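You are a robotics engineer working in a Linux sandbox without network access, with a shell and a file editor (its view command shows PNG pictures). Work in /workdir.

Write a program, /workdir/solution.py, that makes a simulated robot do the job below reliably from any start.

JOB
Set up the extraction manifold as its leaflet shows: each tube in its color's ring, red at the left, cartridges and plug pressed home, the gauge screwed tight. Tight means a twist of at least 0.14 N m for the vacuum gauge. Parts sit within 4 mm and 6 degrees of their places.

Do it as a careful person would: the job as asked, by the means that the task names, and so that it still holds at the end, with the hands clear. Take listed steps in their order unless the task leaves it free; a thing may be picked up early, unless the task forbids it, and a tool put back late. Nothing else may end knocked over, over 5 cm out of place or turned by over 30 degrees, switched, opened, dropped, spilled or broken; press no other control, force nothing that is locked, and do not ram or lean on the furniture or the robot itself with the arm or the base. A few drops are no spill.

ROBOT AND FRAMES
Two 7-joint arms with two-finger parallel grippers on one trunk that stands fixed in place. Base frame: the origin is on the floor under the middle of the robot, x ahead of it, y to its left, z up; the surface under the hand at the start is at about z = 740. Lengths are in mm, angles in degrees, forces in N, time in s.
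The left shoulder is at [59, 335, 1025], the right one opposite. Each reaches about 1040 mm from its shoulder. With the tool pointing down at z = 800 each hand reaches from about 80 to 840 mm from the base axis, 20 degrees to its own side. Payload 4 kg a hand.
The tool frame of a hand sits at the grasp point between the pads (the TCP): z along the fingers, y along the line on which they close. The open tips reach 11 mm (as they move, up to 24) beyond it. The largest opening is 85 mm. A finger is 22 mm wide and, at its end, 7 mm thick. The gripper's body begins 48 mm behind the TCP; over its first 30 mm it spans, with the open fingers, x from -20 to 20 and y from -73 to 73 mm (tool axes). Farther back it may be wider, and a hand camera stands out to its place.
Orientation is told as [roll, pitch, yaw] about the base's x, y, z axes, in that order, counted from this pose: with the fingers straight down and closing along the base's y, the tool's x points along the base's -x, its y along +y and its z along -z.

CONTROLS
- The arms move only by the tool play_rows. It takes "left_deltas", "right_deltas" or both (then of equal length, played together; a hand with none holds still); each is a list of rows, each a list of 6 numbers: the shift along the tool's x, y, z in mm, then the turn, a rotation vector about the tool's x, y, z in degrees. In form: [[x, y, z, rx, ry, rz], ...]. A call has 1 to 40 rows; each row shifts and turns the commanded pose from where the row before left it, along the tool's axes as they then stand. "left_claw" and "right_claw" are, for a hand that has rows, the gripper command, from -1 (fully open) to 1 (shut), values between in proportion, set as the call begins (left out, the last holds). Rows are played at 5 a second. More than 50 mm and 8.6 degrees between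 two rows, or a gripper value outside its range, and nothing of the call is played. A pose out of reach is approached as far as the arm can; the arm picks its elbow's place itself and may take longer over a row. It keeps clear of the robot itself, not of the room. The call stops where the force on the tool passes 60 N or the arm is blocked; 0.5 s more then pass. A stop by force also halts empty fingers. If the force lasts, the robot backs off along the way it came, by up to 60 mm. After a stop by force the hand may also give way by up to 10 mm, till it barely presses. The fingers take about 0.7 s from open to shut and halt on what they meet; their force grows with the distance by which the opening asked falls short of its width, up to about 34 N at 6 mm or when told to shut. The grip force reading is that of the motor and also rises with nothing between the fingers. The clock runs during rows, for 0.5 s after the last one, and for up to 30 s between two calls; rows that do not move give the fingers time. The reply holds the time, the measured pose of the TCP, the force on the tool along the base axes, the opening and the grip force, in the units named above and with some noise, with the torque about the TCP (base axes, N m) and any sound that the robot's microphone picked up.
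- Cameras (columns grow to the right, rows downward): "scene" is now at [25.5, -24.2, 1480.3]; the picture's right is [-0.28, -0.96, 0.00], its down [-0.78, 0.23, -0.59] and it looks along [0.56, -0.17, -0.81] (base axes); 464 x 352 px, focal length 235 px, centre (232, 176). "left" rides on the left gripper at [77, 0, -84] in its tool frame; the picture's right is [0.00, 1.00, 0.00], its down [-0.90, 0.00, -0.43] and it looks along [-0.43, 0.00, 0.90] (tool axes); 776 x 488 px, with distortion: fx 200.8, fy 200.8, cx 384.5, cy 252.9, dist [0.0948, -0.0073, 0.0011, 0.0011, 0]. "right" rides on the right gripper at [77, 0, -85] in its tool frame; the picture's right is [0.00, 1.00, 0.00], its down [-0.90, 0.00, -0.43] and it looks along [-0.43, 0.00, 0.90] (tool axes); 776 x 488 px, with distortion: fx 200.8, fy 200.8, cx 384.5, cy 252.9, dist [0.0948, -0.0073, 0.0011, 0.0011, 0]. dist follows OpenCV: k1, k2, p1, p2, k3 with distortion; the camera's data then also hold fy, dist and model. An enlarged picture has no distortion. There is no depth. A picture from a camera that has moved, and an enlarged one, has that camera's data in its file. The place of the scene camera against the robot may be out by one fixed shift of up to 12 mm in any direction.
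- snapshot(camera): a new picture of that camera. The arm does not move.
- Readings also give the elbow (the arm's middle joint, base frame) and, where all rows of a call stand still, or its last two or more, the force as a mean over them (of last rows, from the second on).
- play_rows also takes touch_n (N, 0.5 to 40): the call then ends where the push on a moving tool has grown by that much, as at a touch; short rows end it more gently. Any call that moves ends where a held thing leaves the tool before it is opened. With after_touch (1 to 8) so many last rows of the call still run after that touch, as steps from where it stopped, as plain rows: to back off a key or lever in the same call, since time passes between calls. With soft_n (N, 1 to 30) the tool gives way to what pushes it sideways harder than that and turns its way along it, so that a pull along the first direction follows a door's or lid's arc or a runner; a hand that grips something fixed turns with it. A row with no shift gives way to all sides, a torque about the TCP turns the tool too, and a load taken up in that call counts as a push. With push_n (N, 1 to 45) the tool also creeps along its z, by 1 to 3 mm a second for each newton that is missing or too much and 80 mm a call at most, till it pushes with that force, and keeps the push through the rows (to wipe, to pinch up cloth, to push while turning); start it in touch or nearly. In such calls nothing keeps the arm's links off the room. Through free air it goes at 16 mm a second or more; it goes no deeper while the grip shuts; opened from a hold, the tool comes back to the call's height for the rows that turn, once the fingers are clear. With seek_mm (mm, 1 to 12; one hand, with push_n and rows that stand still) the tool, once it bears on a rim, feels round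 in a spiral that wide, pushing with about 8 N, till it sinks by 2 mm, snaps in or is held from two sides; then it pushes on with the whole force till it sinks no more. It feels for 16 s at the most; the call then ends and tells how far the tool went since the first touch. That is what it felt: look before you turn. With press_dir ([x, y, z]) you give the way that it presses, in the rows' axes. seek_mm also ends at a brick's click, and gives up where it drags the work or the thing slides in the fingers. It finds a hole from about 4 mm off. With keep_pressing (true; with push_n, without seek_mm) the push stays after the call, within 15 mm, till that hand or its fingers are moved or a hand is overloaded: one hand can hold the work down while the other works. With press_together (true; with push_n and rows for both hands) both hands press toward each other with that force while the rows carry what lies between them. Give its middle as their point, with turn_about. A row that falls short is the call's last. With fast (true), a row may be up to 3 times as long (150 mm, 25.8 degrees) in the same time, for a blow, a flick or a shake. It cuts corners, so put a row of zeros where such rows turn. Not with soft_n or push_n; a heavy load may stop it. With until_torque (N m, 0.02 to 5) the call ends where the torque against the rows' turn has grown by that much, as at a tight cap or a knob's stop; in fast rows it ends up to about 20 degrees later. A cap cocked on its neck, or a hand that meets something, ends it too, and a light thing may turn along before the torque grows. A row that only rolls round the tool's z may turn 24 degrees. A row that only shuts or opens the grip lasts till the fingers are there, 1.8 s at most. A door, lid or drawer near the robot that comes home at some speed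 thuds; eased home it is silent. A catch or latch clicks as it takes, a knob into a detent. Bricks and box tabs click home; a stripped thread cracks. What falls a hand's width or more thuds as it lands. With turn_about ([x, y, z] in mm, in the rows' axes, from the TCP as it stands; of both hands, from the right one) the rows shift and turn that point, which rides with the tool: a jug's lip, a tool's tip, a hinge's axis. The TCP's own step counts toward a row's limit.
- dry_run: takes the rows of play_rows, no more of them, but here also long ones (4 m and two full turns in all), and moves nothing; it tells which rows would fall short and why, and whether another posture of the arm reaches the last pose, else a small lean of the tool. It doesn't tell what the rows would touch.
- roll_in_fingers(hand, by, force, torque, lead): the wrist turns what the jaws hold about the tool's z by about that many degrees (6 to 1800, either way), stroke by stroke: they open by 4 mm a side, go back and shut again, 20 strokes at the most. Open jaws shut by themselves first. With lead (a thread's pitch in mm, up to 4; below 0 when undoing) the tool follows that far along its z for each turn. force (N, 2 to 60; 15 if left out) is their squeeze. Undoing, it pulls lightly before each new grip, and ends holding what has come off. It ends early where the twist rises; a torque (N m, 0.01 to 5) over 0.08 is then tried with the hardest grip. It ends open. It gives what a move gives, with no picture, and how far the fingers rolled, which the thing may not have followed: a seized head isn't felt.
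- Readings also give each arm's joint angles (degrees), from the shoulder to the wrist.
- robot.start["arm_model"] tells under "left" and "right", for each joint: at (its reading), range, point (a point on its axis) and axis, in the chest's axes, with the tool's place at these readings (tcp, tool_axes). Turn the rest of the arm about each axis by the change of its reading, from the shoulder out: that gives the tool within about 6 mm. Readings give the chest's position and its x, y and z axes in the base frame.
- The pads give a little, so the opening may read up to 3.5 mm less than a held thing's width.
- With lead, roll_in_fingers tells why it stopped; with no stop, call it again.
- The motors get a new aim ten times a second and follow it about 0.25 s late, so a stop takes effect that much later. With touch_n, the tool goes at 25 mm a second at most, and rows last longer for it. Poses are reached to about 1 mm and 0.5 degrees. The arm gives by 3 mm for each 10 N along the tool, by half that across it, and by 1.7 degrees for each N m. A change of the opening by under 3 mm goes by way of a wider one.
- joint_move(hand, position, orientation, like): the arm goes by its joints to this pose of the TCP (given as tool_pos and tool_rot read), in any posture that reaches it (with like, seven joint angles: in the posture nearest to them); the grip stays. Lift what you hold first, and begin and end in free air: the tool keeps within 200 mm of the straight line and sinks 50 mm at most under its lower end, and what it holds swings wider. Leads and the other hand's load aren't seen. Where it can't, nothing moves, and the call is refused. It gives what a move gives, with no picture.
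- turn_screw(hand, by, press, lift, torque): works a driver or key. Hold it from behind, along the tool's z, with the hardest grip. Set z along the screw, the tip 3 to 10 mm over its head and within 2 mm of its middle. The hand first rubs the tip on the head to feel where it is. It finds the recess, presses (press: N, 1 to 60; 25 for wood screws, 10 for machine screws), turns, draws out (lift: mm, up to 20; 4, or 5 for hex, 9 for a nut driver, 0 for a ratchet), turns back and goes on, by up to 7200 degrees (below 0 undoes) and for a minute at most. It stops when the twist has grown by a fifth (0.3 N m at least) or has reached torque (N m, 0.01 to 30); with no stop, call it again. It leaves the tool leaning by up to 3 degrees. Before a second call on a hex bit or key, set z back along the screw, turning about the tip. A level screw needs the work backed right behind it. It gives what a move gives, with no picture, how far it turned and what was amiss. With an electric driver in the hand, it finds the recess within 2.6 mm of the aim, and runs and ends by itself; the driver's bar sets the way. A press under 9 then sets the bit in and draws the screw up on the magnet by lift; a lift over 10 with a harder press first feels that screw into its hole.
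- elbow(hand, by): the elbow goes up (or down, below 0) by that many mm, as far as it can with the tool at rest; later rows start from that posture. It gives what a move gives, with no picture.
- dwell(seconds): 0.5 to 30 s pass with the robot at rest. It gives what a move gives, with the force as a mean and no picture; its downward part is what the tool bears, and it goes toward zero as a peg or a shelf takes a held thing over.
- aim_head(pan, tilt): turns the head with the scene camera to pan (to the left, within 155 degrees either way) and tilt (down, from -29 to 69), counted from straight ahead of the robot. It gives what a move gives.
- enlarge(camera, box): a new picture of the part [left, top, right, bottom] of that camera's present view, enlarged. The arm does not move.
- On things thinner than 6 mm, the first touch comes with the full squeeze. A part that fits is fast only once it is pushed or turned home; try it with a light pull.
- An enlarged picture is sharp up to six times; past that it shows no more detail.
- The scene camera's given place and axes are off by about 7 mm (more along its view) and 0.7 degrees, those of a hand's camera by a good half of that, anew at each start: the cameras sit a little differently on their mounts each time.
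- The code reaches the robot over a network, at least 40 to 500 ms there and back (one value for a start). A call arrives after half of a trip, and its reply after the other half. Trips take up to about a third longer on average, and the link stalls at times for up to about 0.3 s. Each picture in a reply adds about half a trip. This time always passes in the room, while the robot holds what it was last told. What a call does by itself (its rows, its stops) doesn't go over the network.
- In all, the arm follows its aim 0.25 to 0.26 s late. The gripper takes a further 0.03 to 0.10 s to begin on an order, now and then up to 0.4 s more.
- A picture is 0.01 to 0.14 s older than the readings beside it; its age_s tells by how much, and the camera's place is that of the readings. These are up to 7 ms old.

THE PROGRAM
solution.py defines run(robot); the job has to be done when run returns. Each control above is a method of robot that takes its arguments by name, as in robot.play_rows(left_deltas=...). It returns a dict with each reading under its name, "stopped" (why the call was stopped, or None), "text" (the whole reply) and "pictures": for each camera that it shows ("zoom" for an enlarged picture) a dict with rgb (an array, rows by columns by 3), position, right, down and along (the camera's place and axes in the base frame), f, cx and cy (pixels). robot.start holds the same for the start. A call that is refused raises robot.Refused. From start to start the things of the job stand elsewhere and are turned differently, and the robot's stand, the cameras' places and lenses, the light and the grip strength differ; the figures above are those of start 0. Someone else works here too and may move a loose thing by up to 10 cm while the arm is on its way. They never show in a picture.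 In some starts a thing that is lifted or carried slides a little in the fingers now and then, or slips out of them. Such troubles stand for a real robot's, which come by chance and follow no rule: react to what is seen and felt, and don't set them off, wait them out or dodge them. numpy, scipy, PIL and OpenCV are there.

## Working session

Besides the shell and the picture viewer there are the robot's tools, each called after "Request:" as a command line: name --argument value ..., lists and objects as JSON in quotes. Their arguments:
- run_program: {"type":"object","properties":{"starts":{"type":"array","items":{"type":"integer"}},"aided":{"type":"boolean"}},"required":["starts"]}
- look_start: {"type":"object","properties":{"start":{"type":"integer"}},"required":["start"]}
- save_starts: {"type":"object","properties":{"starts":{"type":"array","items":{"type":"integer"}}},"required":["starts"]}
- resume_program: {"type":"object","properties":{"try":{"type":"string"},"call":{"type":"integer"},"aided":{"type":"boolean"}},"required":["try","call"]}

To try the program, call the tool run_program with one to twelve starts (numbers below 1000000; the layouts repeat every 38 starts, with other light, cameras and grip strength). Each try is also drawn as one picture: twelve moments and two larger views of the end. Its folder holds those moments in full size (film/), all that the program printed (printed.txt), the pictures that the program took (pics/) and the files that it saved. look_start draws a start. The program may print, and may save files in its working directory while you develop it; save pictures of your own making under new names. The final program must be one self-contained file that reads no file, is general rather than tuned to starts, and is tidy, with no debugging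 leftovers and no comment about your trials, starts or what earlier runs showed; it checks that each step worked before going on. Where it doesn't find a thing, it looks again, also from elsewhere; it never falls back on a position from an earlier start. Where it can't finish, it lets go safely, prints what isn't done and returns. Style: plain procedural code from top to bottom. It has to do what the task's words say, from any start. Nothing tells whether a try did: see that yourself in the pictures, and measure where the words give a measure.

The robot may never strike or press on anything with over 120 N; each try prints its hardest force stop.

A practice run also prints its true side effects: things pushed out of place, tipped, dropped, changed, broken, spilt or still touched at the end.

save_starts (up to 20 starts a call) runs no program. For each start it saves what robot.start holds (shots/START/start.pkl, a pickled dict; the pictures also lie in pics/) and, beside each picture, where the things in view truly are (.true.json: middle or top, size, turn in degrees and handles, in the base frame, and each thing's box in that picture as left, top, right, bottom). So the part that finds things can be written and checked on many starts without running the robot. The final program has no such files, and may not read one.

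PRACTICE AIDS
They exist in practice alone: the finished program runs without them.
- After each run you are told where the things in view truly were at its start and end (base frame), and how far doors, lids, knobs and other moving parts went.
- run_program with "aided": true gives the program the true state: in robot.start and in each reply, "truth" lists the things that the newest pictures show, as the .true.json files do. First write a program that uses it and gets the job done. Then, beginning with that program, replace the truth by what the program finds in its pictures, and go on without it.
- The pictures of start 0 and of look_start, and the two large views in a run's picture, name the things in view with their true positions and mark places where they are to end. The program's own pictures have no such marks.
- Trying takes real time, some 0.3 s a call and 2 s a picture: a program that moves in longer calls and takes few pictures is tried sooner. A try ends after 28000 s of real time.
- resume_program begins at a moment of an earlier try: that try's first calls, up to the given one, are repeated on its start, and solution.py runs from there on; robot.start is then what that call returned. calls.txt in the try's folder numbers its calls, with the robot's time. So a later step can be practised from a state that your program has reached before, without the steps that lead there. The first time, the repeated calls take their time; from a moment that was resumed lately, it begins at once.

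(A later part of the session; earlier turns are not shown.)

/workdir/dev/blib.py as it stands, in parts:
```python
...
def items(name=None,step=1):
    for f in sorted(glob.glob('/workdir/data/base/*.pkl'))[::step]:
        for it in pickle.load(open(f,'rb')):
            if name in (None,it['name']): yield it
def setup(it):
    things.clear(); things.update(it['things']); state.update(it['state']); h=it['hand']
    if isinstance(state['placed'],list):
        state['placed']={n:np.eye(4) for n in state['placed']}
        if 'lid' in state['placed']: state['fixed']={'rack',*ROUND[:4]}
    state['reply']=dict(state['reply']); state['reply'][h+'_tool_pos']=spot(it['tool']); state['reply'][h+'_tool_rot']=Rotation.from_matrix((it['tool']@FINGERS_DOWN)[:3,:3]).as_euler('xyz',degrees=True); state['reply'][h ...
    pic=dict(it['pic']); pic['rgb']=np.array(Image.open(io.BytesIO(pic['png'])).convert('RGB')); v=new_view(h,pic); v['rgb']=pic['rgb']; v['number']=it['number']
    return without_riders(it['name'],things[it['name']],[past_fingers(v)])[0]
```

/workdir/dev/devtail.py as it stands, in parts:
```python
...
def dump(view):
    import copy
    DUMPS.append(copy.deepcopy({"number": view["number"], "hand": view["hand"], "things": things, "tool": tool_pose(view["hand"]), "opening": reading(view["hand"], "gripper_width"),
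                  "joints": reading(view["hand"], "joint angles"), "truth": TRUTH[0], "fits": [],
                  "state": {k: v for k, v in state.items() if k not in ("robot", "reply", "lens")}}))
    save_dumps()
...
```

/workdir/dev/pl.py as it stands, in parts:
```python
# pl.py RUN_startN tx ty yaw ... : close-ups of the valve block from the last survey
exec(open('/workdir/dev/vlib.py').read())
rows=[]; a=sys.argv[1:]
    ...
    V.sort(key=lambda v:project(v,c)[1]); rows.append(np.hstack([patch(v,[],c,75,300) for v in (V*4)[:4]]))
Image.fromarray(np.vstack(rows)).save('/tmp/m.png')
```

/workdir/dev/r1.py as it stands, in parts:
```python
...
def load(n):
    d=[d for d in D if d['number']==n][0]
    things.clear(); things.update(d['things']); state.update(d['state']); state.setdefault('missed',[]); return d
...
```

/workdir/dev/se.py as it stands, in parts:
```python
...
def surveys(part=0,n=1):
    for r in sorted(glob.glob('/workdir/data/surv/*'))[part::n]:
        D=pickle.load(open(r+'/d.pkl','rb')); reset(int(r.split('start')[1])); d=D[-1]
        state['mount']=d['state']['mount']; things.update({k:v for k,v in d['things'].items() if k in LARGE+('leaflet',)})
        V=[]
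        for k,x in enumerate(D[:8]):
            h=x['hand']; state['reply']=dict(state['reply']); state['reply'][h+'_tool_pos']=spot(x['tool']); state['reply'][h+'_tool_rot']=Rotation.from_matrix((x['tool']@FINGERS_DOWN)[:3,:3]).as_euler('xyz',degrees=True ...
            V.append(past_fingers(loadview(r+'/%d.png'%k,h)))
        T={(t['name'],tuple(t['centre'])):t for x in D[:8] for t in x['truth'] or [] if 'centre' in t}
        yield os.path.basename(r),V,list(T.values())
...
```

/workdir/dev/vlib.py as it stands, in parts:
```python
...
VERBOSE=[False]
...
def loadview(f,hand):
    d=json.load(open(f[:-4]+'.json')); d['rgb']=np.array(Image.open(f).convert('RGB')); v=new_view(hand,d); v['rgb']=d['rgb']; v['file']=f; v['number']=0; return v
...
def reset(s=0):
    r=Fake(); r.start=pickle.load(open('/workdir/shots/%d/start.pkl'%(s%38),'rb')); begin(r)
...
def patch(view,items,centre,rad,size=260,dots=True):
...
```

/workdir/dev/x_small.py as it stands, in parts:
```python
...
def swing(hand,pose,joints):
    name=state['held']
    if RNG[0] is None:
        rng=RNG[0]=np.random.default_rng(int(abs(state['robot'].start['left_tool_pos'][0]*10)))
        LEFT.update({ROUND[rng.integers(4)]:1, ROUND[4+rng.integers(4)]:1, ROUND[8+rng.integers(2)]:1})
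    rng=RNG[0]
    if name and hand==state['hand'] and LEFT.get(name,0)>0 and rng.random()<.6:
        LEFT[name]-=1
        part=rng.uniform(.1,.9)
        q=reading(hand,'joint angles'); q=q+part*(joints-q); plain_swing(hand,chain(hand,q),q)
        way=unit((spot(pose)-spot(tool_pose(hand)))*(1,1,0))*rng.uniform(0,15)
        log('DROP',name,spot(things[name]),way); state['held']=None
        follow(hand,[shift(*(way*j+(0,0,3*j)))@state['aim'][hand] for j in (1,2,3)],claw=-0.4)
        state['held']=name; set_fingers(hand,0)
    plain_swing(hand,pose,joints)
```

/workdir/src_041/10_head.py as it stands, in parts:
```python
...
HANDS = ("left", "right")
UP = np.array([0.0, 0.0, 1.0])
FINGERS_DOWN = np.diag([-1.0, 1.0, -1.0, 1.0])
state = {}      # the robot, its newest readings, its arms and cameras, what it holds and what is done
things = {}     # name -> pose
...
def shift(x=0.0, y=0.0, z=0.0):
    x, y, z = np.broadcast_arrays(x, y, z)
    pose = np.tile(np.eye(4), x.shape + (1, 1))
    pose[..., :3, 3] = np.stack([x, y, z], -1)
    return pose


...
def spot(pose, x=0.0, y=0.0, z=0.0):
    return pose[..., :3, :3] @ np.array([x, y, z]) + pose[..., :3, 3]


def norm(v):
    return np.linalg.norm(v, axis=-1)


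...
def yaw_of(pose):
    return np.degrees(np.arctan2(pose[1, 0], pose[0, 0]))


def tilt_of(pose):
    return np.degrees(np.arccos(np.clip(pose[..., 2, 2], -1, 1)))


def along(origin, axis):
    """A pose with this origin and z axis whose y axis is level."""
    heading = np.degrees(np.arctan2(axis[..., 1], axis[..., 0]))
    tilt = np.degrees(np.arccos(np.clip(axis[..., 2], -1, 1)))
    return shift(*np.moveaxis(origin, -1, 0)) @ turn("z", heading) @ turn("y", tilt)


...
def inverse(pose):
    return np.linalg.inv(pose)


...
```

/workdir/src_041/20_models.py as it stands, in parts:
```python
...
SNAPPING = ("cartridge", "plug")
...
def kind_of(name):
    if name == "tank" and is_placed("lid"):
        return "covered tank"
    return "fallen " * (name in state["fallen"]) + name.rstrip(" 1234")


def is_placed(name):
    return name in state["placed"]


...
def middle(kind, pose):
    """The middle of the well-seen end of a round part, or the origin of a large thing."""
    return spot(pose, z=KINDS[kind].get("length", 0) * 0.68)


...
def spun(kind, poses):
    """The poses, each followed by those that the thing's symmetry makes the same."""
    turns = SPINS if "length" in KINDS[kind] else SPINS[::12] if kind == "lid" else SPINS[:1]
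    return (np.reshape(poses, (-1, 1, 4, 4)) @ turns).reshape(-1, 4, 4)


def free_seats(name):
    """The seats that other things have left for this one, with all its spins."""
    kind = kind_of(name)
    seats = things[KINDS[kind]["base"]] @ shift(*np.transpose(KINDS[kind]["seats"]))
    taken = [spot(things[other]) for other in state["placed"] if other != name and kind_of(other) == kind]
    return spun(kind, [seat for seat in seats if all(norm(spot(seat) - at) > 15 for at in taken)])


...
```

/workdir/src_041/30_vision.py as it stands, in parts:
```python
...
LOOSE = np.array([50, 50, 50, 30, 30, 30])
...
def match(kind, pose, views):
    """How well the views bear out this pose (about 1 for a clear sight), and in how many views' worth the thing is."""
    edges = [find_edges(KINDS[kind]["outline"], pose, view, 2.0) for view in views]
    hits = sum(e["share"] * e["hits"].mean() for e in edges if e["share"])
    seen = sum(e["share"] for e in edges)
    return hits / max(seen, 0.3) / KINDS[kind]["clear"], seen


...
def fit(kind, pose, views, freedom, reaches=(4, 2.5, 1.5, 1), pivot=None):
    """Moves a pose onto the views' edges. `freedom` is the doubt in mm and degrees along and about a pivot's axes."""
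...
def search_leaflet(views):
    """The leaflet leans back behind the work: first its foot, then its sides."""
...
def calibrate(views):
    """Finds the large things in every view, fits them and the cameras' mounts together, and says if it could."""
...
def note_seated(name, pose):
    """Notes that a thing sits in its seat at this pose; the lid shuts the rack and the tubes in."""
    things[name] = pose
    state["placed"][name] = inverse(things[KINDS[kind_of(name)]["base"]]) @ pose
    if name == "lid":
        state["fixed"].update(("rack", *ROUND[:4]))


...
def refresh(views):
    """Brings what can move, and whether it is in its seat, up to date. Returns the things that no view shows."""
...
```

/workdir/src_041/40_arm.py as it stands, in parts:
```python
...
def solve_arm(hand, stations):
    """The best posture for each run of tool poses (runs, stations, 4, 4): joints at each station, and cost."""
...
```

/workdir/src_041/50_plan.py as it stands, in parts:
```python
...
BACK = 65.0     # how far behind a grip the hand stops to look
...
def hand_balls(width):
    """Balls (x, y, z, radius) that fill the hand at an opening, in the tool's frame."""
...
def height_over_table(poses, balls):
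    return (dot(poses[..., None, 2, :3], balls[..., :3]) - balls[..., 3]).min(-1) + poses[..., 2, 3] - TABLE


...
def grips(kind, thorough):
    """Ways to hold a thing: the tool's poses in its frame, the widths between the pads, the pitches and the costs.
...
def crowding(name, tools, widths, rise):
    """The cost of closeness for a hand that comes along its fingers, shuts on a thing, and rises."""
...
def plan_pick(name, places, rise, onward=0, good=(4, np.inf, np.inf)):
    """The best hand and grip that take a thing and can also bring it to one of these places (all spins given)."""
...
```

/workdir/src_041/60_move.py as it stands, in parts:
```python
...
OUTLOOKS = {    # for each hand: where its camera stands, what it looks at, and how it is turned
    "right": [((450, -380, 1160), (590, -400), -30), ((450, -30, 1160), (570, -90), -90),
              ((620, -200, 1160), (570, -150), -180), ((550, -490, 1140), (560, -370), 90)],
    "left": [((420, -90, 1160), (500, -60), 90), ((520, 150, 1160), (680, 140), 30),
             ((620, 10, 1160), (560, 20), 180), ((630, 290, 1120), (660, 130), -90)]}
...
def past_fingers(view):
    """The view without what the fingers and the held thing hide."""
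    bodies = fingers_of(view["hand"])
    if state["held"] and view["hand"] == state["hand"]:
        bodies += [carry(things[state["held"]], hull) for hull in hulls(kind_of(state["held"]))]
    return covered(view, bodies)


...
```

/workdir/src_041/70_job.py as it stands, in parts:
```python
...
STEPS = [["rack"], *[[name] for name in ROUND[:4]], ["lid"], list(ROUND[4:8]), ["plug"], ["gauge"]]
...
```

View /workdir/runs/041_start220/film.png

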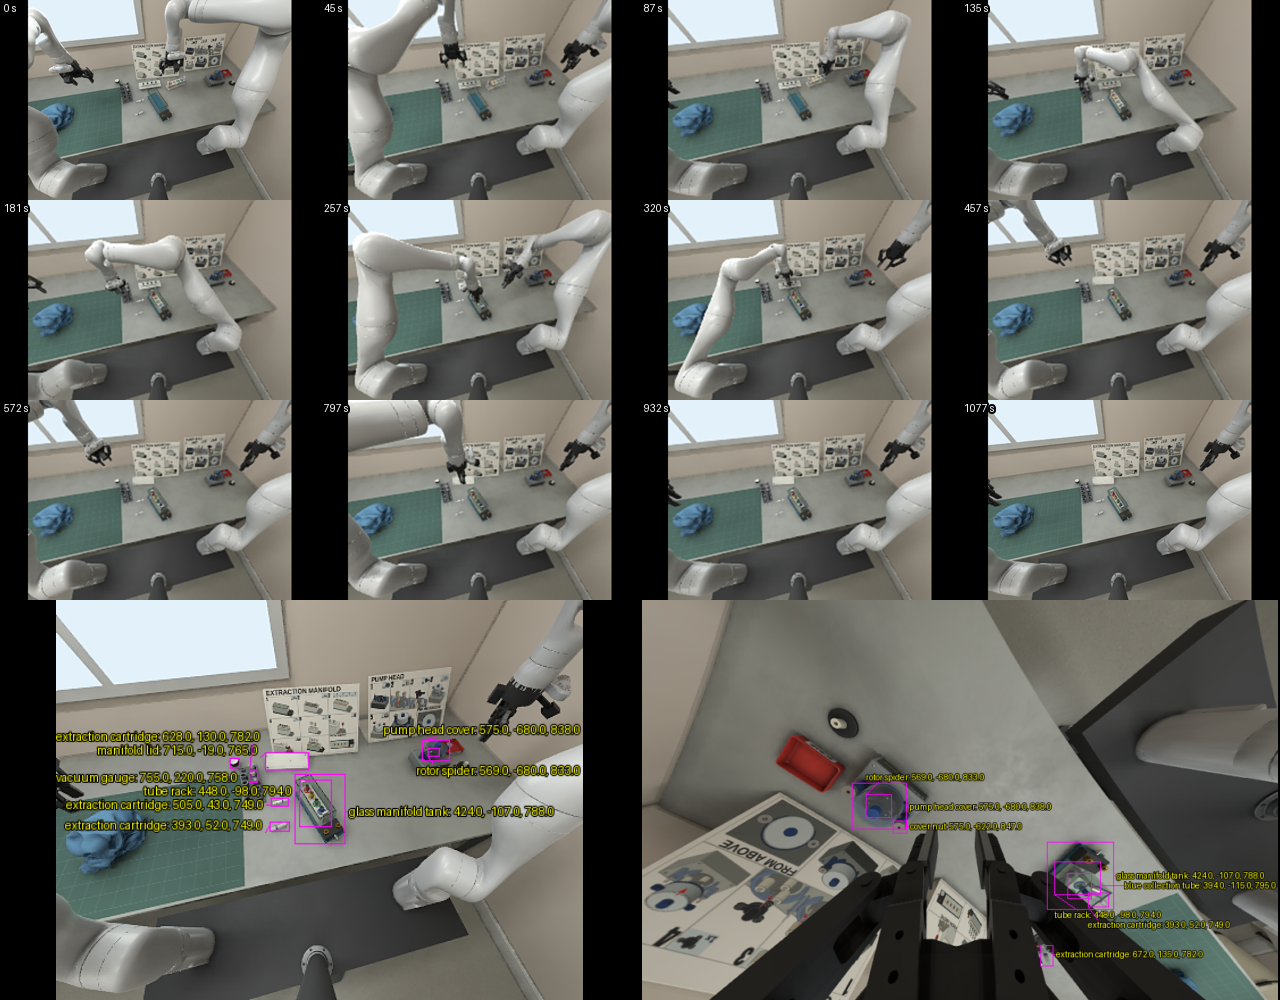

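View /workdir/runs/041_start222/film.png

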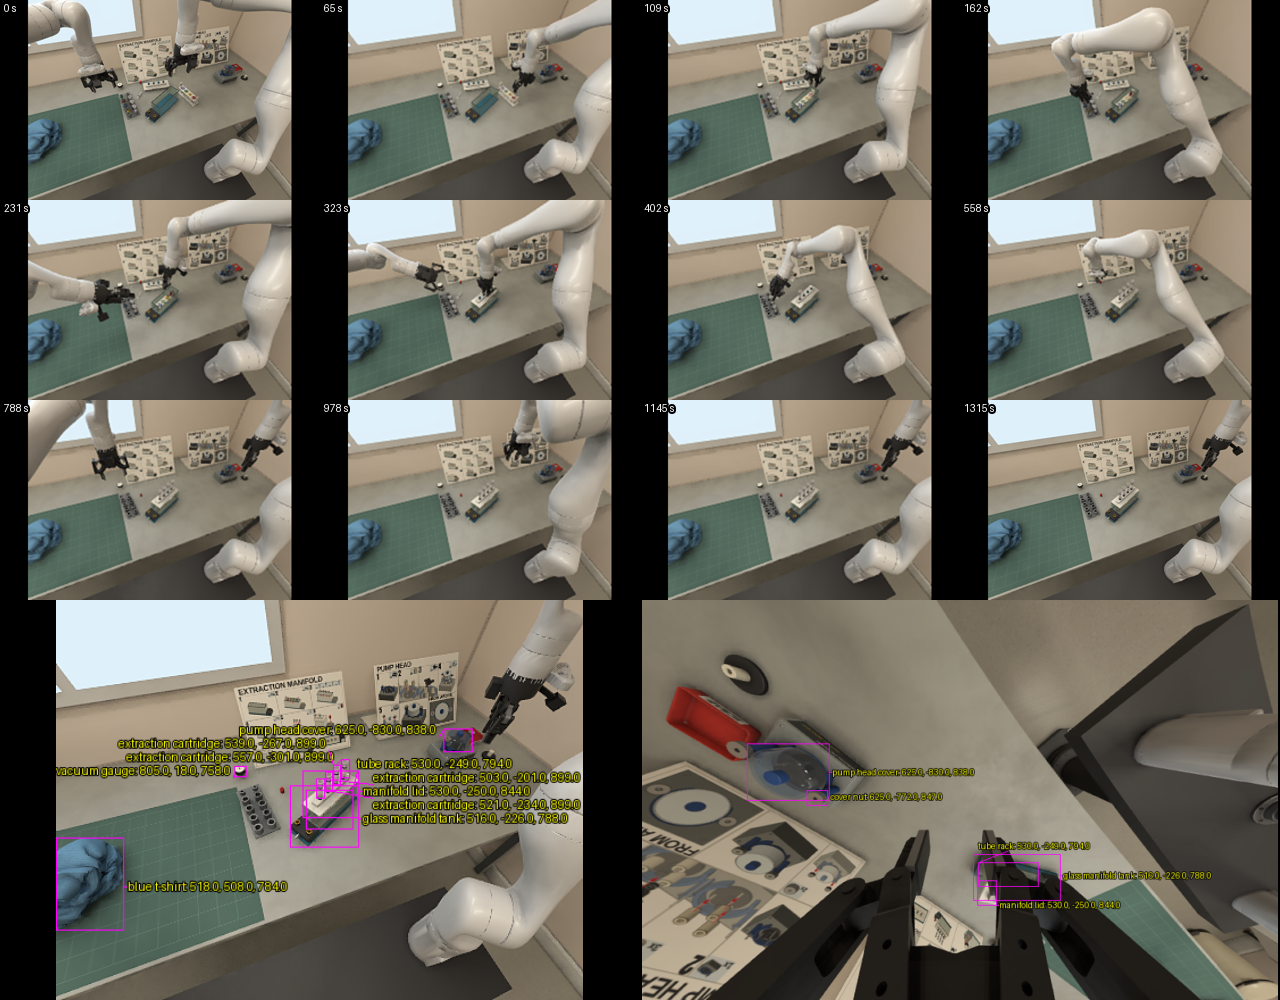

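```bash
cd /workdir; mkdir -p data/keep; for s in 218 220 222; do cp -r runs/041_start$s data/keep/; done; ls runs/041_start218; head -5 runs/041_start218/calls.txt | cut -c1-300; grep -n -i "snap\|seek" runs/041_start218/calls.txt | cut -c1-260; sed -n 1,227p src/20_models.py
```

```text
calls.txt
film
film.png
pics
printed.txt
solution.py
1 2.8 s joint_move
2 4.8 s joint_move
3 4.9 s enlarge
4 10.9 s joint_move
5 11.0 s enlarge


# ---------------------------------------------------------------- the things

HUES = {"red": (190, 50, 45), "yellow": (200, 160, 50), "green": (50, 130, 70), "blue": (50, 80, 160),
        "teal": (40, 100, 125), "purple": (110, 70, 150)}
SHADES = [*HUES, "light", "dark", "glass", "busy"]
RING_COLOURS = ("red", "yellow", "green", "blue")
ROW = (-57.0, -19.0, 19.0, 57.0)        # rings of the rack and ports of the lid, along their length
PLUG_PORT, GAUGE_PORT = (134.0, 26.0), (134.0, -26.0)
WIDE_SOCKETS = [(x, y) for x in (-24.2, 21.8) for y in (-92.4, -48.4, -4.4, 39.6)]
SMALL_SOCKETS = [(-24.2, 89.5), (24.8, 89.5)]


def samples(shade, x, y, z, radius, angle, spun=1, upright=0, out=(1, 0), face=(0, 0), back=(0, 0), limit=0.1):
    """Points of an outline at which a shade falls off towards `out`, one row each.

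    A point lies at `radius` and `angle` from (x, y, z); a spun one counts its angle from the viewer's side.
    Directions are (radial, axial). A point shows when `face` looks at the viewer and `back` does not.
    """
    limit = limit if any(face) else -1
    columns = (x, y, z, radius, np.radians(angle), spun, upright, *out, *face, *back, limit, SHADES.index(shade))
    return np.stack(np.broadcast_arrays(*columns), -1).reshape(-1, len(columns)).astype(float)


def circle(shade, radius, z, at=(0, 0), count=16, face=(0, 1), **sides):
    return samples(shade, *at, z, radius, (np.arange(count) + 0.5) * 360 / count, face=face, **sides)


def flanks(shade, radius, low, high, at=(0, 0), count=4, **sides):
    heights = low + (high - low) * (np.arange(count) + 0.5) / count
    return samples(shade, *at, heights, radius, np.array([[-90], [90]]), upright=1, **sides)


def corner(shade, radius, z, end, at=(0, 0), count=16):
    """The edge of a cylinder's upper (1) or lower (-1) end, where it stands against the background."""
    return np.vstack([circle(shade, radius, z, at, count, out=(1, end), face=face, back=back, limit=0)
                      for face, back in (((0, end), (1, 0)), ((1, 0), (0, end)))])


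def band(shade, radius, low, high, count):
    rims = [circle(shade, radius, z, count=20, out=(0, end), face=(1, 0)) for z, end in ((low, -1), (high, 1))]
    return np.vstack([flanks(shade, radius, low, high, count=count), *rims])


def frame(shade, x0, x1, half, z, sides="ends long", step=14, **facing):
    """The edges of a level rectangle."""
    rows = []
    facing = {"face": (0, 1), "spun": 0} | facing
    if "long" in sides:
        xs = np.arange(x0 + 5, x1 - 4, step)
        rows += [samples(shade, xs, sign * half, z, 0, 90 * sign, **facing) for sign in (-1, 1)]
    ys = np.linspace(5 - half, half - 5, int(2 * half / step) + 2)
    rows += [samples(shade, x, ys, z, 0, angle, **facing)
             for x, angle, side in ((x0, 180, "first"), (x1, 0, "last")) if side in sides or "ends" in sides]
    return np.vstack(rows)


def block(x0, x1, half, low, high, y=0.0):
    """A solid: its middle (x, y), its bottom and top, its half lengths and the radius that rounds it."""
    return [(x0 + x1) / 2, y, low, high, (x1 - x0) / 2, half, 0]


def drum(radius, low, high, at=(0, 0)):
    return [*at, low, high, 0, 0, radius]


def tank_kind(*rim):
    return {
        "outline": np.vstack([
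            *rim, frame("dark", 112, 154, 40, 35.4, "long last", 9, back=(1, 0)),
            frame("teal", -103.5, 157.7, 42.7, 4.7, face=(1, 0), out=(1, -1), limit=0),
            *[circle("yellow", 9.5, 48.5, port, back=(1, 0)) for port in (PLUG_PORT, GAUGE_PORT)],
            *[circle("yellow", 3.6, 46.8, port, out=(-1, 0)) for port in (PLUG_PORT, GAUGE_PORT)]]),
        "marks": [("yellow", 6, (*port, 48)) for port in (PLUG_PORT, GAUGE_PORT)], "clear": 0.8,
        "solids": np.array([
            block(-104, 158, 43, 0, 12), block(100, 154, 40, 0, 40), block(154, 176, 5, 21, 33),
            block(-100, 100, 2.5, 0, 97, 34.5), block(-100, 100, 2.5, 0, 97, -34.5), block(-100, -95, 37, 0, 97),
            block(95, 100, 37, 0, 97), drum(9, 40, 49, PLUG_PORT), drum(9, 40, 49, GAUGE_PORT)])}


def tube_kind(colour, x):
    return {
        "outline": np.vstack([band(colour, 7.9, 52.6, 69.6, 6), flanks("dark", 8, 8, 48, count=3),
                              corner("dark", 8, 75.5, 1, count=8)]),
        "in hand": [flanks("glass", 7.5, 0, 36, count=5), corner("glass", 7.5, 2.5, -1, count=32)],
        "marks": [(colour, 6, 61, 6, 6)], "clear": 0.62, "solids": np.array([drum(8, 0, 75)]), "length": 75,
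        "holds": [(45, 75, 8)], "faces": (0, 75, 5),
        "base": "rack", "seats": [(x, 0, 4)], "mouth": 41, "slack": 3, "rise": 115}


def barrel(shade, radius, tip):
    return np.vstack([flanks(shade, radius, 13, 70, count=12), flanks(shade, tip, 1, 8),
                      corner(shade, tip - 0.6, 1.9 - tip, -1, count=6)])


def slab(length, half, low, high):
    """A light plate's edges, where they stand against the background, from whichever side it is seen."""
    return np.vstack([frame("light", -length, length, half, z, step=8, face=face, back=back, out=(1, end), limit=0)
                      for z, end in ((low, -1), (high, 1)) for face, back in (((0, end), (1, 0)), ((1, 0), (0, end)))])


def ladder():
    """The light strips that a rack on its side turns upwards: the edges of its base, its ring plate and its posts."""
    between_rings = (-76, -41, -35, -3, 3, 35, 41, 76)
    plates = [samples("light", xs, y, z, 0, 90, spun=0, out=(0, end), face=(1, 0))
              for xs, y, edges in ((np.arange(-85, 86, 10), 28.5, (0, 4.3)), (between_rings, 22, (39.2, 45.4)))
              for z, end in zip(edges, (-1, 1))]
    posts = [samples("light", side * x, 12, np.arange(14, 80, 7), 0, 90 - 90 * side * out, spun=0, upright=1)
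             for side in (-1, 1) for x, out in ((80.3, -1), (86, 1))]
    return np.vstack(plates + posts)


def stem_end(shade, z):
    return samples(shade, 0, 0, z, 3.2, np.arange(-75, 76, 25), out=(1, -1), face=(0, -1), limit=-0.8)


# outline, marks: what a thing looks like, and the patches by which it is first noticed
# in hand:        more of its outline, for when it is held up against any background
# clear:          the share of the outline that a clear picture bears out
# length, holds:  round parts only; their origin is the lower end, and they may be held at (bottom, top, radius)
# faces:          or by two end faces: (bottom, top, how far the fingertips reach past the axis)
# base, seats:    the thing it goes into, and where
# mouth, slack:   how far above its seat it enters, and how far above it a stop still counts as home
# rise:           from what height above its seat it is clear of its neighbours
KINDS = {
    "leaflet": {"solids": np.array([block(-120, 310, 480, -300, 2, -270)])},
    "tank": tank_kind(frame("dark", -99, 99, 36, 96.2), frame("dark", -95.1, 95.1, 32.1, 96.2, out=(-1, 0))),
    "covered tank": tank_kind(),
    "holder": {
        "outline": np.vstack([*[circle("light", 14.1, 30.7, at, 12) for at in WIDE_SOCKETS],
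                              *[circle("light", 10, 18.6, at, 12) for at in SMALL_SOCKETS],
                              frame("dark", -45, 45, 113.2, 1.6)]),
        "marks": [("dark", 5, (*at, 30)) for at in WIDE_SOCKETS] + [("dark", 5, (*at, 18)) for at in SMALL_SOCKETS],
        "clear": 0.67,
        "solids": np.array([block(-44, 44, 112, 0, 5), *[drum(14, 5, 32, at) for at in WIDE_SOCKETS],
                            *[drum(10, 5, 20, at) for at in SMALL_SOCKETS]])},
    "rack": {
        "outline": np.vstack([circle(colour, radius, 45.9, (x, 0), out=(out, 0))
                              for colour, x in zip(RING_COLOURS, ROW) for radius, out in ((15.3, 1), (11, -1))]),
        "marks": [(colour, 11, (x, 0, 46)) for colour, x in zip(RING_COLOURS, ROW)], "clear": 0.9,
        "solids": np.array([block(-92, 92, 29, 0, 4), block(-81, 81, 22, 0, 46),
                            block(-86, -80, 12, 0, 80), block(80, 86, 12, 0, 80)]),
        "base": "tank", "seats": [(0, 0, 14)], "mouth": 83, "slack": 5, "rise": 115},
    "lid": {
        "outline": np.vstack([
            *[part for x in ROW for part in (corner("teal", 7, 52.2, 1, (x, 0)), corner("teal", 6.5, 42.7, -1, (x, 0)),
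                                             flanks("teal", 6.5, 43, 52, (x, 0), 1))],
            frame("light", -99.8, 99.8, 36.8, 26.8, back=(1, 0)),
            frame("light", -99.8, 99.8, 36.8, 20.5, face=(1, 0), out=(1, -1), limit=0)]),
        "marks": [("teal", 5, (x, 0, 49)) for x in ROW[:2]], "clear": 0.83,
        "solids": np.array([block(-95, 95, 32, 0, 20), block(-100, 100, 37, 20, 27.5), block(-82, 82, 13, 27.5, 42),
                            *[drum(10, 42, 55, (x, 0)) for x in ROW]]),
        "base": "tank", "seats": [(0, 0, 77)], "mouth": 20, "slack": 6, "rise": 55},
    **{f"{colour} tube": tube_kind(colour, x) for colour, x in zip(RING_COLOURS, ROW)},
    "cartridge": {
        "outline": np.vstack([
            band("purple", 7.5, 49.4, 54.4, 3), flanks("light", 7.2, 14, 70, count=8), corner("light", 11, 74.7, 1),
            circle("light", 11, 74.7, limit=0.5), circle("light", 6.4, 74.7, count=12, out=(-1, 0), limit=0.5),
            flanks("light", 1.9, 1, 9, count=3), corner("light", 1.2, 0, -1, count=6)]),
        "in hand": [barrel("busy", 8.5, 2.7), barrel("glass", 7.4, 1.9), corner("busy", 11.6, 74, 1),
                    circle("busy", 11.7, 74.7, limit=0.3)],
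        "marks": [("purple", 4, 52, 6.5, 8)], "clear": 0.55,
        "solids": np.array([drum(2, 0, 10), drum(7.8, 10, 72.5), drum(11, 72.5, 75)]), "length": 75,
        "holds": [(14, 72.5, 7.8), (72.5, 75, 11)], "faces": (0, 75, 5),
        "base": "lid", "seats": [(x, 0, 43.5) for x in ROW], "mouth": 10.5, "slack": 1.5, "rise": 110},
    "plug": {
        "outline": np.vstack([flanks("red", 7.4, 11, 26), corner("red", 7.5, 27.9, 1), corner("red", 7, 8.9, -1),
                              flanks("red", 3.8, 2, 7, count=3, face=(0, -1), limit=-0.6)]),
        "in hand": [stem_end("red", 1)],
        "marks": [("red", 6, 18, 0, 6)], "clear": 0.72,
        "solids": np.array([drum(4, 0, 9), drum(8, 9, 29)]), "length": 29, "holds": [(9, 28, 8)], "faces": (0, 29, 5),
        "base": "tank", "seats": [(*PLUG_PORT, 41.5)], "mouth": 7.5, "slack": 1.5, "rise": 60},
    "gauge": {
        "outline": np.vstack([
            circle("light", 18.3, 35.3, count=24, limit=0.2), flanks("dark", 20.2, 20, 34),
            corner("dark", 20.3, 35.3, 1, count=24), corner("dark", 19.6, 17.8, -1, count=24),
            flanks("yellow", 3.7, 1, 8, count=3, face=(0, -1), limit=-0.4),
            flanks("yellow", 7, 10, 16, count=3, face=(0, -1), limit=-0.3)]),
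        "in hand": [stem_end("yellow", 0)],
        "marks": [("light", 11, 36, 0, 14), ("dark", 12, 27, 0, 8), ("yellow", 5, 9, 0, 7)], "clear": 0.72,
        "solids": np.array([drum(4, 0, 9), drum(8, 9, 18), drum(20, 18, 36)]), "length": 36,
        "holds": [(18, 36, 20)], "faces": (18, 36, -10),
        "base": "tank", "seats": [(*GAUGE_PORT, 46.5)], "mouth": 4, "slack": 1.8, "rise": 60},
}
# rolls, rim: by how much a fallen thing may have rolled about its length, and its long upper edge (y, z) then
KINDS |= {"fallen rack": KINDS["rack"] | {"outline": ladder(), "clear": 0.75, "seats": np.zeros((0, 3)),
                                          "rolls": [99], "rim": (28.5, 2)},
          "fallen lid": KINDS["lid"] | {"outline": slab(99.8, 36.8, 20.5, 26.8), "seats": np.zeros((0, 3)),
                                        "rolls": range(19, 140, 15), "rim": (36.8, 23.6)}}
KINDS |= {f"held {name}": kind | {"outline": np.vstack([kind["outline"], *kind.get("in hand", [])])}
          for name, kind in KINDS.items() if "base" in kind}
SPINS = turn("z", np.arange(0, 360, 15))
LARGE = ("tank", "holder", "rack", "lid")
SNAPPING = ("cartridge", "plug")
ROUND = (*[colour + " tube" for colour in RING_COLOURS], *[f"cartridge {k}" for k in (1, 2, 3, 4)], "plug", "gauge")


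def kind_of(name):
    if name == "tank" and is_placed("lid"):
        return "covered tank"
    return "fallen " * (name in state["fallen"]) + name.rstrip(" 1234")


def is_placed(name):
    return name in state["placed"]


def is_done(name):
    return name in state["fixed" if kind_of(name) in SNAPPING else "placed"]


def under_lid(name):
    return name in state["fixed"] and (name == "rack" or "tube" in name)


def middle(kind, pose):
    """The middle of the well-seen end of a round part, or the origin of a large thing."""
    return spot(pose, z=KINDS[kind].get("length", 0) * 0.68)


def lowest_point(kind, poses):
    if "length" not in KINDS[kind]:
        return carry(poses, np.vstack(hulls(kind)))[..., 2].min(-1)
    solids, rise = KINDS[kind]["solids"], poses[..., 2, 2, None]
    ends = np.minimum(solids[:, 2] * rise, solids[:, 3] * rise) - solids[:, 6] * np.sqrt(1 - np.minimum(rise ** 2, 1))
    return poses[..., 2, 3] + ends.min(-1)
```

```bash
cd /workdir; export OMP_NUM_THREADS=1 OPENBLAS_NUM_THREADS=1; for s in 220 222; do echo == $s; ls runs/041_start$s/pics/*zoom.png | sed 's/.*\///;s/_zoom.png//' | tr '\n' ' ' | cut -c1-900; echo; done; cat runs/041_start222/pics/$(ls runs/041_start222/pics | grep zoom.json | tail -1); sed -n 255,300p runs/041_start222/calls.txt | tr '\n' ';'; echo; sed -n 280,290p src/20_models.py; tail -12 src/20_models.py
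```

```text
== 220
003 006 008 011 016 020 023 025 032 045 046 054 062 073 074 083 090 100 101 110 117 127 128 136 143 153 154 162 168 177 180 182 184 188 190 192 194 198 200 202 205 208 211 214 216 219 222 224 226 229 233 235 237 241 243 245 247 250 254 256 258 261 264 266 268 271 275 277 279 282 284 287 289 292 295 297 299 303 305 307 309 312 316 318 320 323 325 328 330 333 336 338 340 344 346 348 350 353 356 358 361 364 366 368 370 373 377 379 381 384 386 388 390 394 397 399 401 404 406 409 411 414 417 419 421 424 426 429 431 434 437 439 441 

== 222
003 006 008 011 015 017 020 022 029 042 043 051 059 070 071 080 087 098 099 107 114 124 125 134 140 150 151 159 166 176 177 185 192 201 202 217 227 228 243 253 254 270 281 282 298 307 309 312 314 317 319 321 323 327 330 332 334 337 340 342 344 347 351 353 355 358 360 362 364 368 371 373 375 378 380 383 385 388 391 393 395 399 401 403 405 408 411 414 416 419 421 423 425 428 432 434 436 439 441 443 445 449 452 454 456 459 461 463 465 469 472 474 476 479 481 483 485 489 492 494 496 499 501 503 505 509 512 514 516 519 521 523 525 529 532 534 536 539 541 543 545 548 552 554 556 559 561 563 565 

{"position": [629.9, 289.4, 1120.6], "right": [0.997, 0.0141, 0.076], "down": [-0.0397, -0.7501, 0.6601], "along": [0.0663, -0.6611, -0.7474], "f": 372.4, "cx": 389.7, "cy": 350.0, "age_s": 0.039}255 555.5 s joint_move;256 557.5 s joint_move;257 558.5 s play_rows;258 558.6 s enlarge;259 561.1 s play_rows;260 563.9 s play_rows;261 564.9 s play_rows;262 567.1 s play_rows;263 568.6 s joint_move;264 571.9 s joint_move;265 573.1 s play_rows;266 577.4 s joint_move;267 577.5 s enlarge;268 583.4 s joint_move;269 583.4 s enlarge;270 587.2 s joint_move;271 587.3 s enlarge;272 591.4 s joint_move;273 591.4 s enlarge;274 593.9 s joint_move;275 599.1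 s joint_move;276 599.1 s enlarge;277 603.8 s joint_move;278 603.8 s enlarge;279 612.3 s joint_move;280 612.4 s enlarge;281 616.0 s joint_move;282 616.0 s enlarge;283 626.5 s joint_move;284 632.6 s joint_move;285 632.7 s enlarge;286 638.4 s joint_move;287 644.0 s joint_move;288 644.1 s enlarge;289 647.6 s joint_move;290 647.6 s enlarge;291 651.2 s joint_move;292 651.3 s enlarge;293 653.4 s joint_move;294 659.3 s joint_move;295 659.4 s enlarge;296 664.5 s joint_move;297 664.6 s enlarge;298 673.0 s joint_move;299 673.1 s enlarge;300 676.7 s joint_move;


def seat_under(name, pose):
    """The seat in which a thing sits if it has this pose, or None."""
    kind, base = kind_of(name), KINDS[kind_of(name)].get("base")
    aside, above, lean = (12, 16, 16) if kind == "cartridge" else (5.5, 3.2, 9)
    if base in things and (base == "tank" or is_placed(base)):
        for seat in free_seats(name):
            x, y, z = middle(kind, pose) - middle(kind, seat)
            straight = tilt_of(pose) < lean if name in ROUND else norm(step_between(seat, pose)[3:]) < 4
            if np.hypot(x, y) < aside and -max(above, 8) < z < above and straight:

def seat_under(name, pose):
    """The seat in which a thing sits if it has this pose, or None."""
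    kind, base = kind_of(name), KINDS[kind_of(name)].get("base")
    aside, above, lean = (12, 16, 16) if kind == "cartridge" else (5.5, 3.2, 9)
    if base in things and (base == "tank" or is_placed(base)):
        for seat in free_seats(name):
            x, y, z = middle(kind, pose) - middle(kind, seat)
            straight = tilt_of(pose) < lean if name in ROUND else norm(step_between(seat, pose)[3:]) < 4
            if np.hypot(x, y) < aside and -max(above, 8) < z < above and straight:
                return seat
    return None
```

```bash
cd /workdir; export OMP_NUM_THREADS=1 OPENBLAS_NUM_THREADS=1; cat > dev/rp.py <<'EOF'
# helpers to replay a final run's pictures
exec(open('/workdir/dev/vlib.py').read())
def pics(run): return sorted(glob.glob('/workdir/data/keep/%s/pics/*zoom.png'%run))
def view_at(f,hand,width=85):
    v=loadview(f,hand); tool=v['camera']@inverse(state['lens'][hand][1])
    state['reply']=dict(state['reply']); state['reply'][hand+'_tool_pos']=spot(tool); state['reply'][hand+'_gripper_width']=width
    state['reply'][hand+'_tool_rot']=Rotation.from_matrix((tool@FINGERS_DOWN)[:3,:3]).as_euler('xyz',degrees=True)
    return past_fingers(v)
def survey_at(fs,width=40):
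    V=[]
    for f in fs:
        p=np.array(json.load(open(f[:-4]+'.json'))['position'])
        c=[(norm(np.array(e)+s*(0.3*np.r_[np.subtract(t,(560,-70)),0]-[50,0,30])-p),h) for h in HANDS for e,t,_ in OUTLOOKS[h] for s in (0,1)]
        V.append(view_at(f,min(c)[1],width))
    return V
def first(run):
    reset(int(run.split('start')[1])); V=survey_at(pics(run)[:8],85); calibrate(V); search_leaflet(V); refresh(V)
def seat_upto(upto):
    for names in STEPS:
        for n in names:
            if n==upto: return
            if n in things: note_seated(n,free_seats(n)[0]); state['fixed'].update([n]*(kind_of(n) in SNAPPING))
def show():
    for n,p in things.items(): print('  ',n,spot(p).round(),'tilt',round(tilt_of(p)),'yaw',round(yaw_of(p)),'placed'*is_placed(n),'fallen'*(n in state['fallen']))
def after(run,number): return [f for f in pics(run) if int(f.split('/')[-1][:3])>=number]
EOF
cat > /tmp/r222.py <<'EOF'
exec(open('/workdir/dev/rp.py').read())
run='041_start222'; first(run); seat_upto('plug'); things.pop('plug'); state['attempt']=1
VERBOSE[0]=True
fs=after(run,307); V=survey_at(fs[:8]); print(refresh(V)); show()
p=plan_pick('plug',free_seats('plug'),60); print(p['cost'])
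pl=things['plug']; c=middle('plug',pl); t=np.array([666,-112,755.])
Image.fromarray(np.vstack([np.hstack([patch(v,[('plug',pl)],x,45,190) for v in V]) for x in (c,t)])).save('/tmp/m.png')
P=along(t-[0,0,14],UP)
for P in (along(t-[0,0,15],UP),along(t+[0,0,14],-UP)):
    P=fit('plug',P,V,LOOSE); print(spot(P),tilt_of(P),match('plug',P,V))
EOF
python /tmp/r222.py
```

```text
refresh tank [[0.95, 5.28]]
    [ 529.72 -249.73  740.03] tilt 0.0 [0.13 0.2  0.01] False False
refresh holder [[1.16, 6.66]]
    [617.91  -7.74 740.03] tilt 0.0 [0.03 0.01 0.02] False False
refresh lid [[1.06, 1.92], [1.07, 1.96]]
    [ 530.28 -250.35  816.99] tilt 0.0 [ 0.56 -0.63 -0.04] True True
refresh plug []
refresh gauge [[1.05, 4.18]]
    [806.52  17.64 739.73] tilt 2.1 [ 0.96 -0.12 -0.12] False False
search plug [(0.97, [666.0, -112.0, 750.0]), (0.4, [664.0, -107.0, 770.0]), (0.38, [664.0, -107.0, 771.0]), (0.38, [664.0, -107.0, 773.0]), (0.36, [663.0, -117.0, 777.0]), (0.35, [665.0, -113.0, 751.0])]
[]
   leaflet [ 820. -250.  744.] tilt 60 yaw 0  
   tank [ 530. -250.  740.] tilt 0 yaw 119  
   holder [618.  -8. 740.] tilt 0 yaw -82  
   rack [ 530. -250.  754.] tilt 0 yaw 119 placed 
   lid [ 530. -250.  817.] tilt 0 yaw 119 placed 
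   red tube [ 557. -300.  758.] tilt 0 yaw 119 placed 
   yellow tube [ 539. -266.  758.] tilt 0 yaw 119 placed 
   green tube [ 521. -233.  758.] tilt 0 yaw 119 placed 
   blue tube [ 503. -200.  758.] tilt 0 yaw 119 placed 
   cartridge 1 [ 558. -300.  860.] tilt 0 yaw 119 placed 
   cartridge 2 [ 539. -267.  860.] tilt 0 yaw 119 placed 
   cartridge 3 [ 521. -234.  860.] tilt 0 yaw 119 placed 
   cartridge 4 [ 503. -200.  860.] tilt 0 yaw 119 placed 
   gauge [806.  18. 740.] tilt 0 yaw 0  
   plug [ 666. -112.  770.] tilt 180 yaw 0  
inf
[ 666.46 -112.47  732.29] 1.0903954876597826 (np.float64(1.2279347497081106), np.float64(7.0))
[ 666.31 -111.75  770.33] 178.76994937455183 (np.float64(1.1175020610518005), np.float64(7.0))
```

View /tmp/m.png

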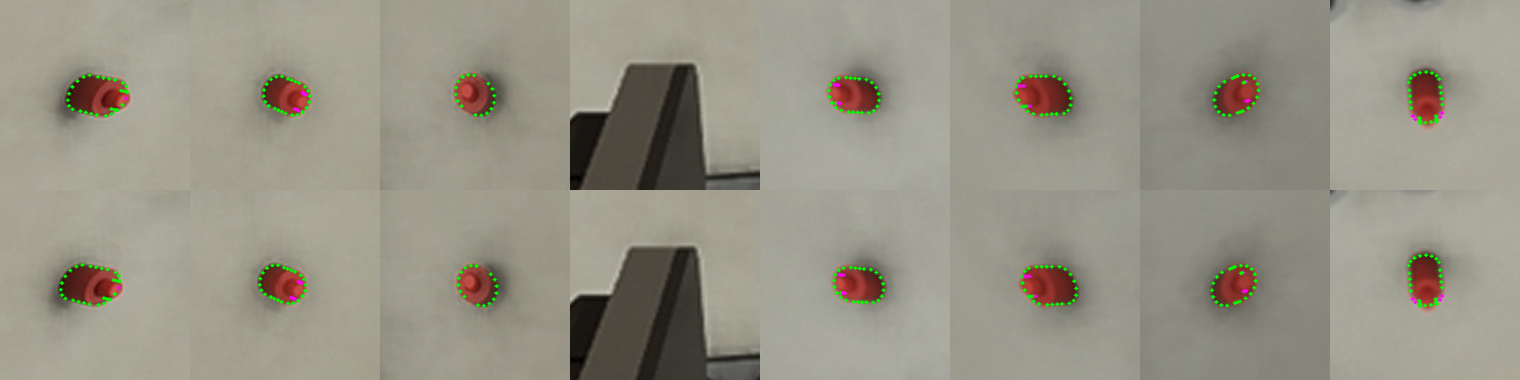

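```bash
cd /workdir; export OMP_NUM_THREADS=1 OPENBLAS_NUM_THREADS=1; cat > /tmp/r220.py <<'EOF'
exec(open('/workdir/dev/rp.py').read())
run='041_start220'; first(run); seat_upto('lid'); things.pop('lid'); state['attempt']=1
fs=after(run,180); V=survey_at(fs[:8]); print(refresh(V)); show()
pl=things['lid']; c=spot(pl,z=25); print(pl.round(2))
pickle.dump((dict(things),{k:state[k] for k in ('placed','fixed','fallen')}),open('/workdir/data/w220.pkl','wb'))
im=[patch(v,[('fallen lid',pl)],c,130,380) for v in V]
Image.fromarray(np.vstack([np.hstack(im[:4]),np.hstack(im[4:])])).save('/tmp/m.png')
tools,widths,pitches,gc=grips('fallen lid',0)
poses=spun('fallen lid',pl); T=(poses[:,None]@tools).reshape(-1,4,4)
print('room',crowding('lid',T,np.tile(widths,len(poses)),45).round(1))
print('floor',height_over_table(T,hand_balls(14.)).round())
st=np.stack([T@shift(z=-BACK),T,shift(z=45)@T],1)
for h in HANDS: print(h,solve_arm(h,st)[1].round(1))
EOF
python /tmp/r220.py
```

```text
[]
   leaflet [ 738. -170.  744.] tilt 60 yaw -5  
   tank [449. -99. 740.] tilt 0 yaw -163  
   holder [628. 151. 740.] tilt 0 yaw -83  
   rack [448. -98. 754.] tilt 0 yaw -163 placed 
   red tube [502. -81. 758.] tilt 0 yaw -163 placed 
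   yellow tube [466. -92. 758.] tilt 0 yaw -163 placed 
   green tube [ 430. -104.  758.] tilt 0 yaw -163 placed 
   blue tube [ 393. -115.  758.] tilt 0 yaw -163 placed 
   cartridge 1 [625. 130. 744.] tilt 4 yaw 7  
   cartridge 2 [669. 135. 744.] tilt 4 yaw -9  
   cartridge 3 [401.  16. 747.] tilt 87 yaw 103  
   cartridge 4 [500.  80. 747.] tilt 87 yaw -83  
   plug [706. 143. 752.] tilt 86 yaw 157  
   gauge [756. 220. 740.] tilt 0 yaw 0  
   lid [697. -17. 784.] tilt 138 yaw 81  fallen
[[  0.16   0.74   0.66 697.3 ]
 [  0.99  -0.12  -0.11 -16.82]
 [  0.     0.67  -0.75 784.38]
 [  0.     0.     0.     1.  ]]
room [inf inf inf inf inf inf inf inf inf inf inf inf inf inf inf inf inf inf inf inf inf inf inf inf inf inf inf inf inf inf inf inf inf inf inf inf inf inf inf inf inf inf]
floor [24. 28. 29. 31. 29. 28. 26. 24. 28. 29. 31. 29. 28. 26. 24. 28. 30. 31. 29. 28. 26. 24. 28. 29. 31. 30. 28. 26. 24. 28. 30. 31. 30. 28. 26. 24. 28. 30. 31. 30. 28. 26.]
left [inf inf inf inf inf inf inf inf inf inf inf inf inf inf inf inf inf inf inf inf inf inf inf inf inf inf inf inf inf inf inf inf inf inf inf inf inf inf inf inf inf inf]
right [inf inf inf inf inf inf inf inf inf inf inf inf inf inf inf inf inf inf inf inf inf inf inf inf inf inf inf inf inf inf inf inf inf inf inf inf inf inf inf inf inf inf]
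```

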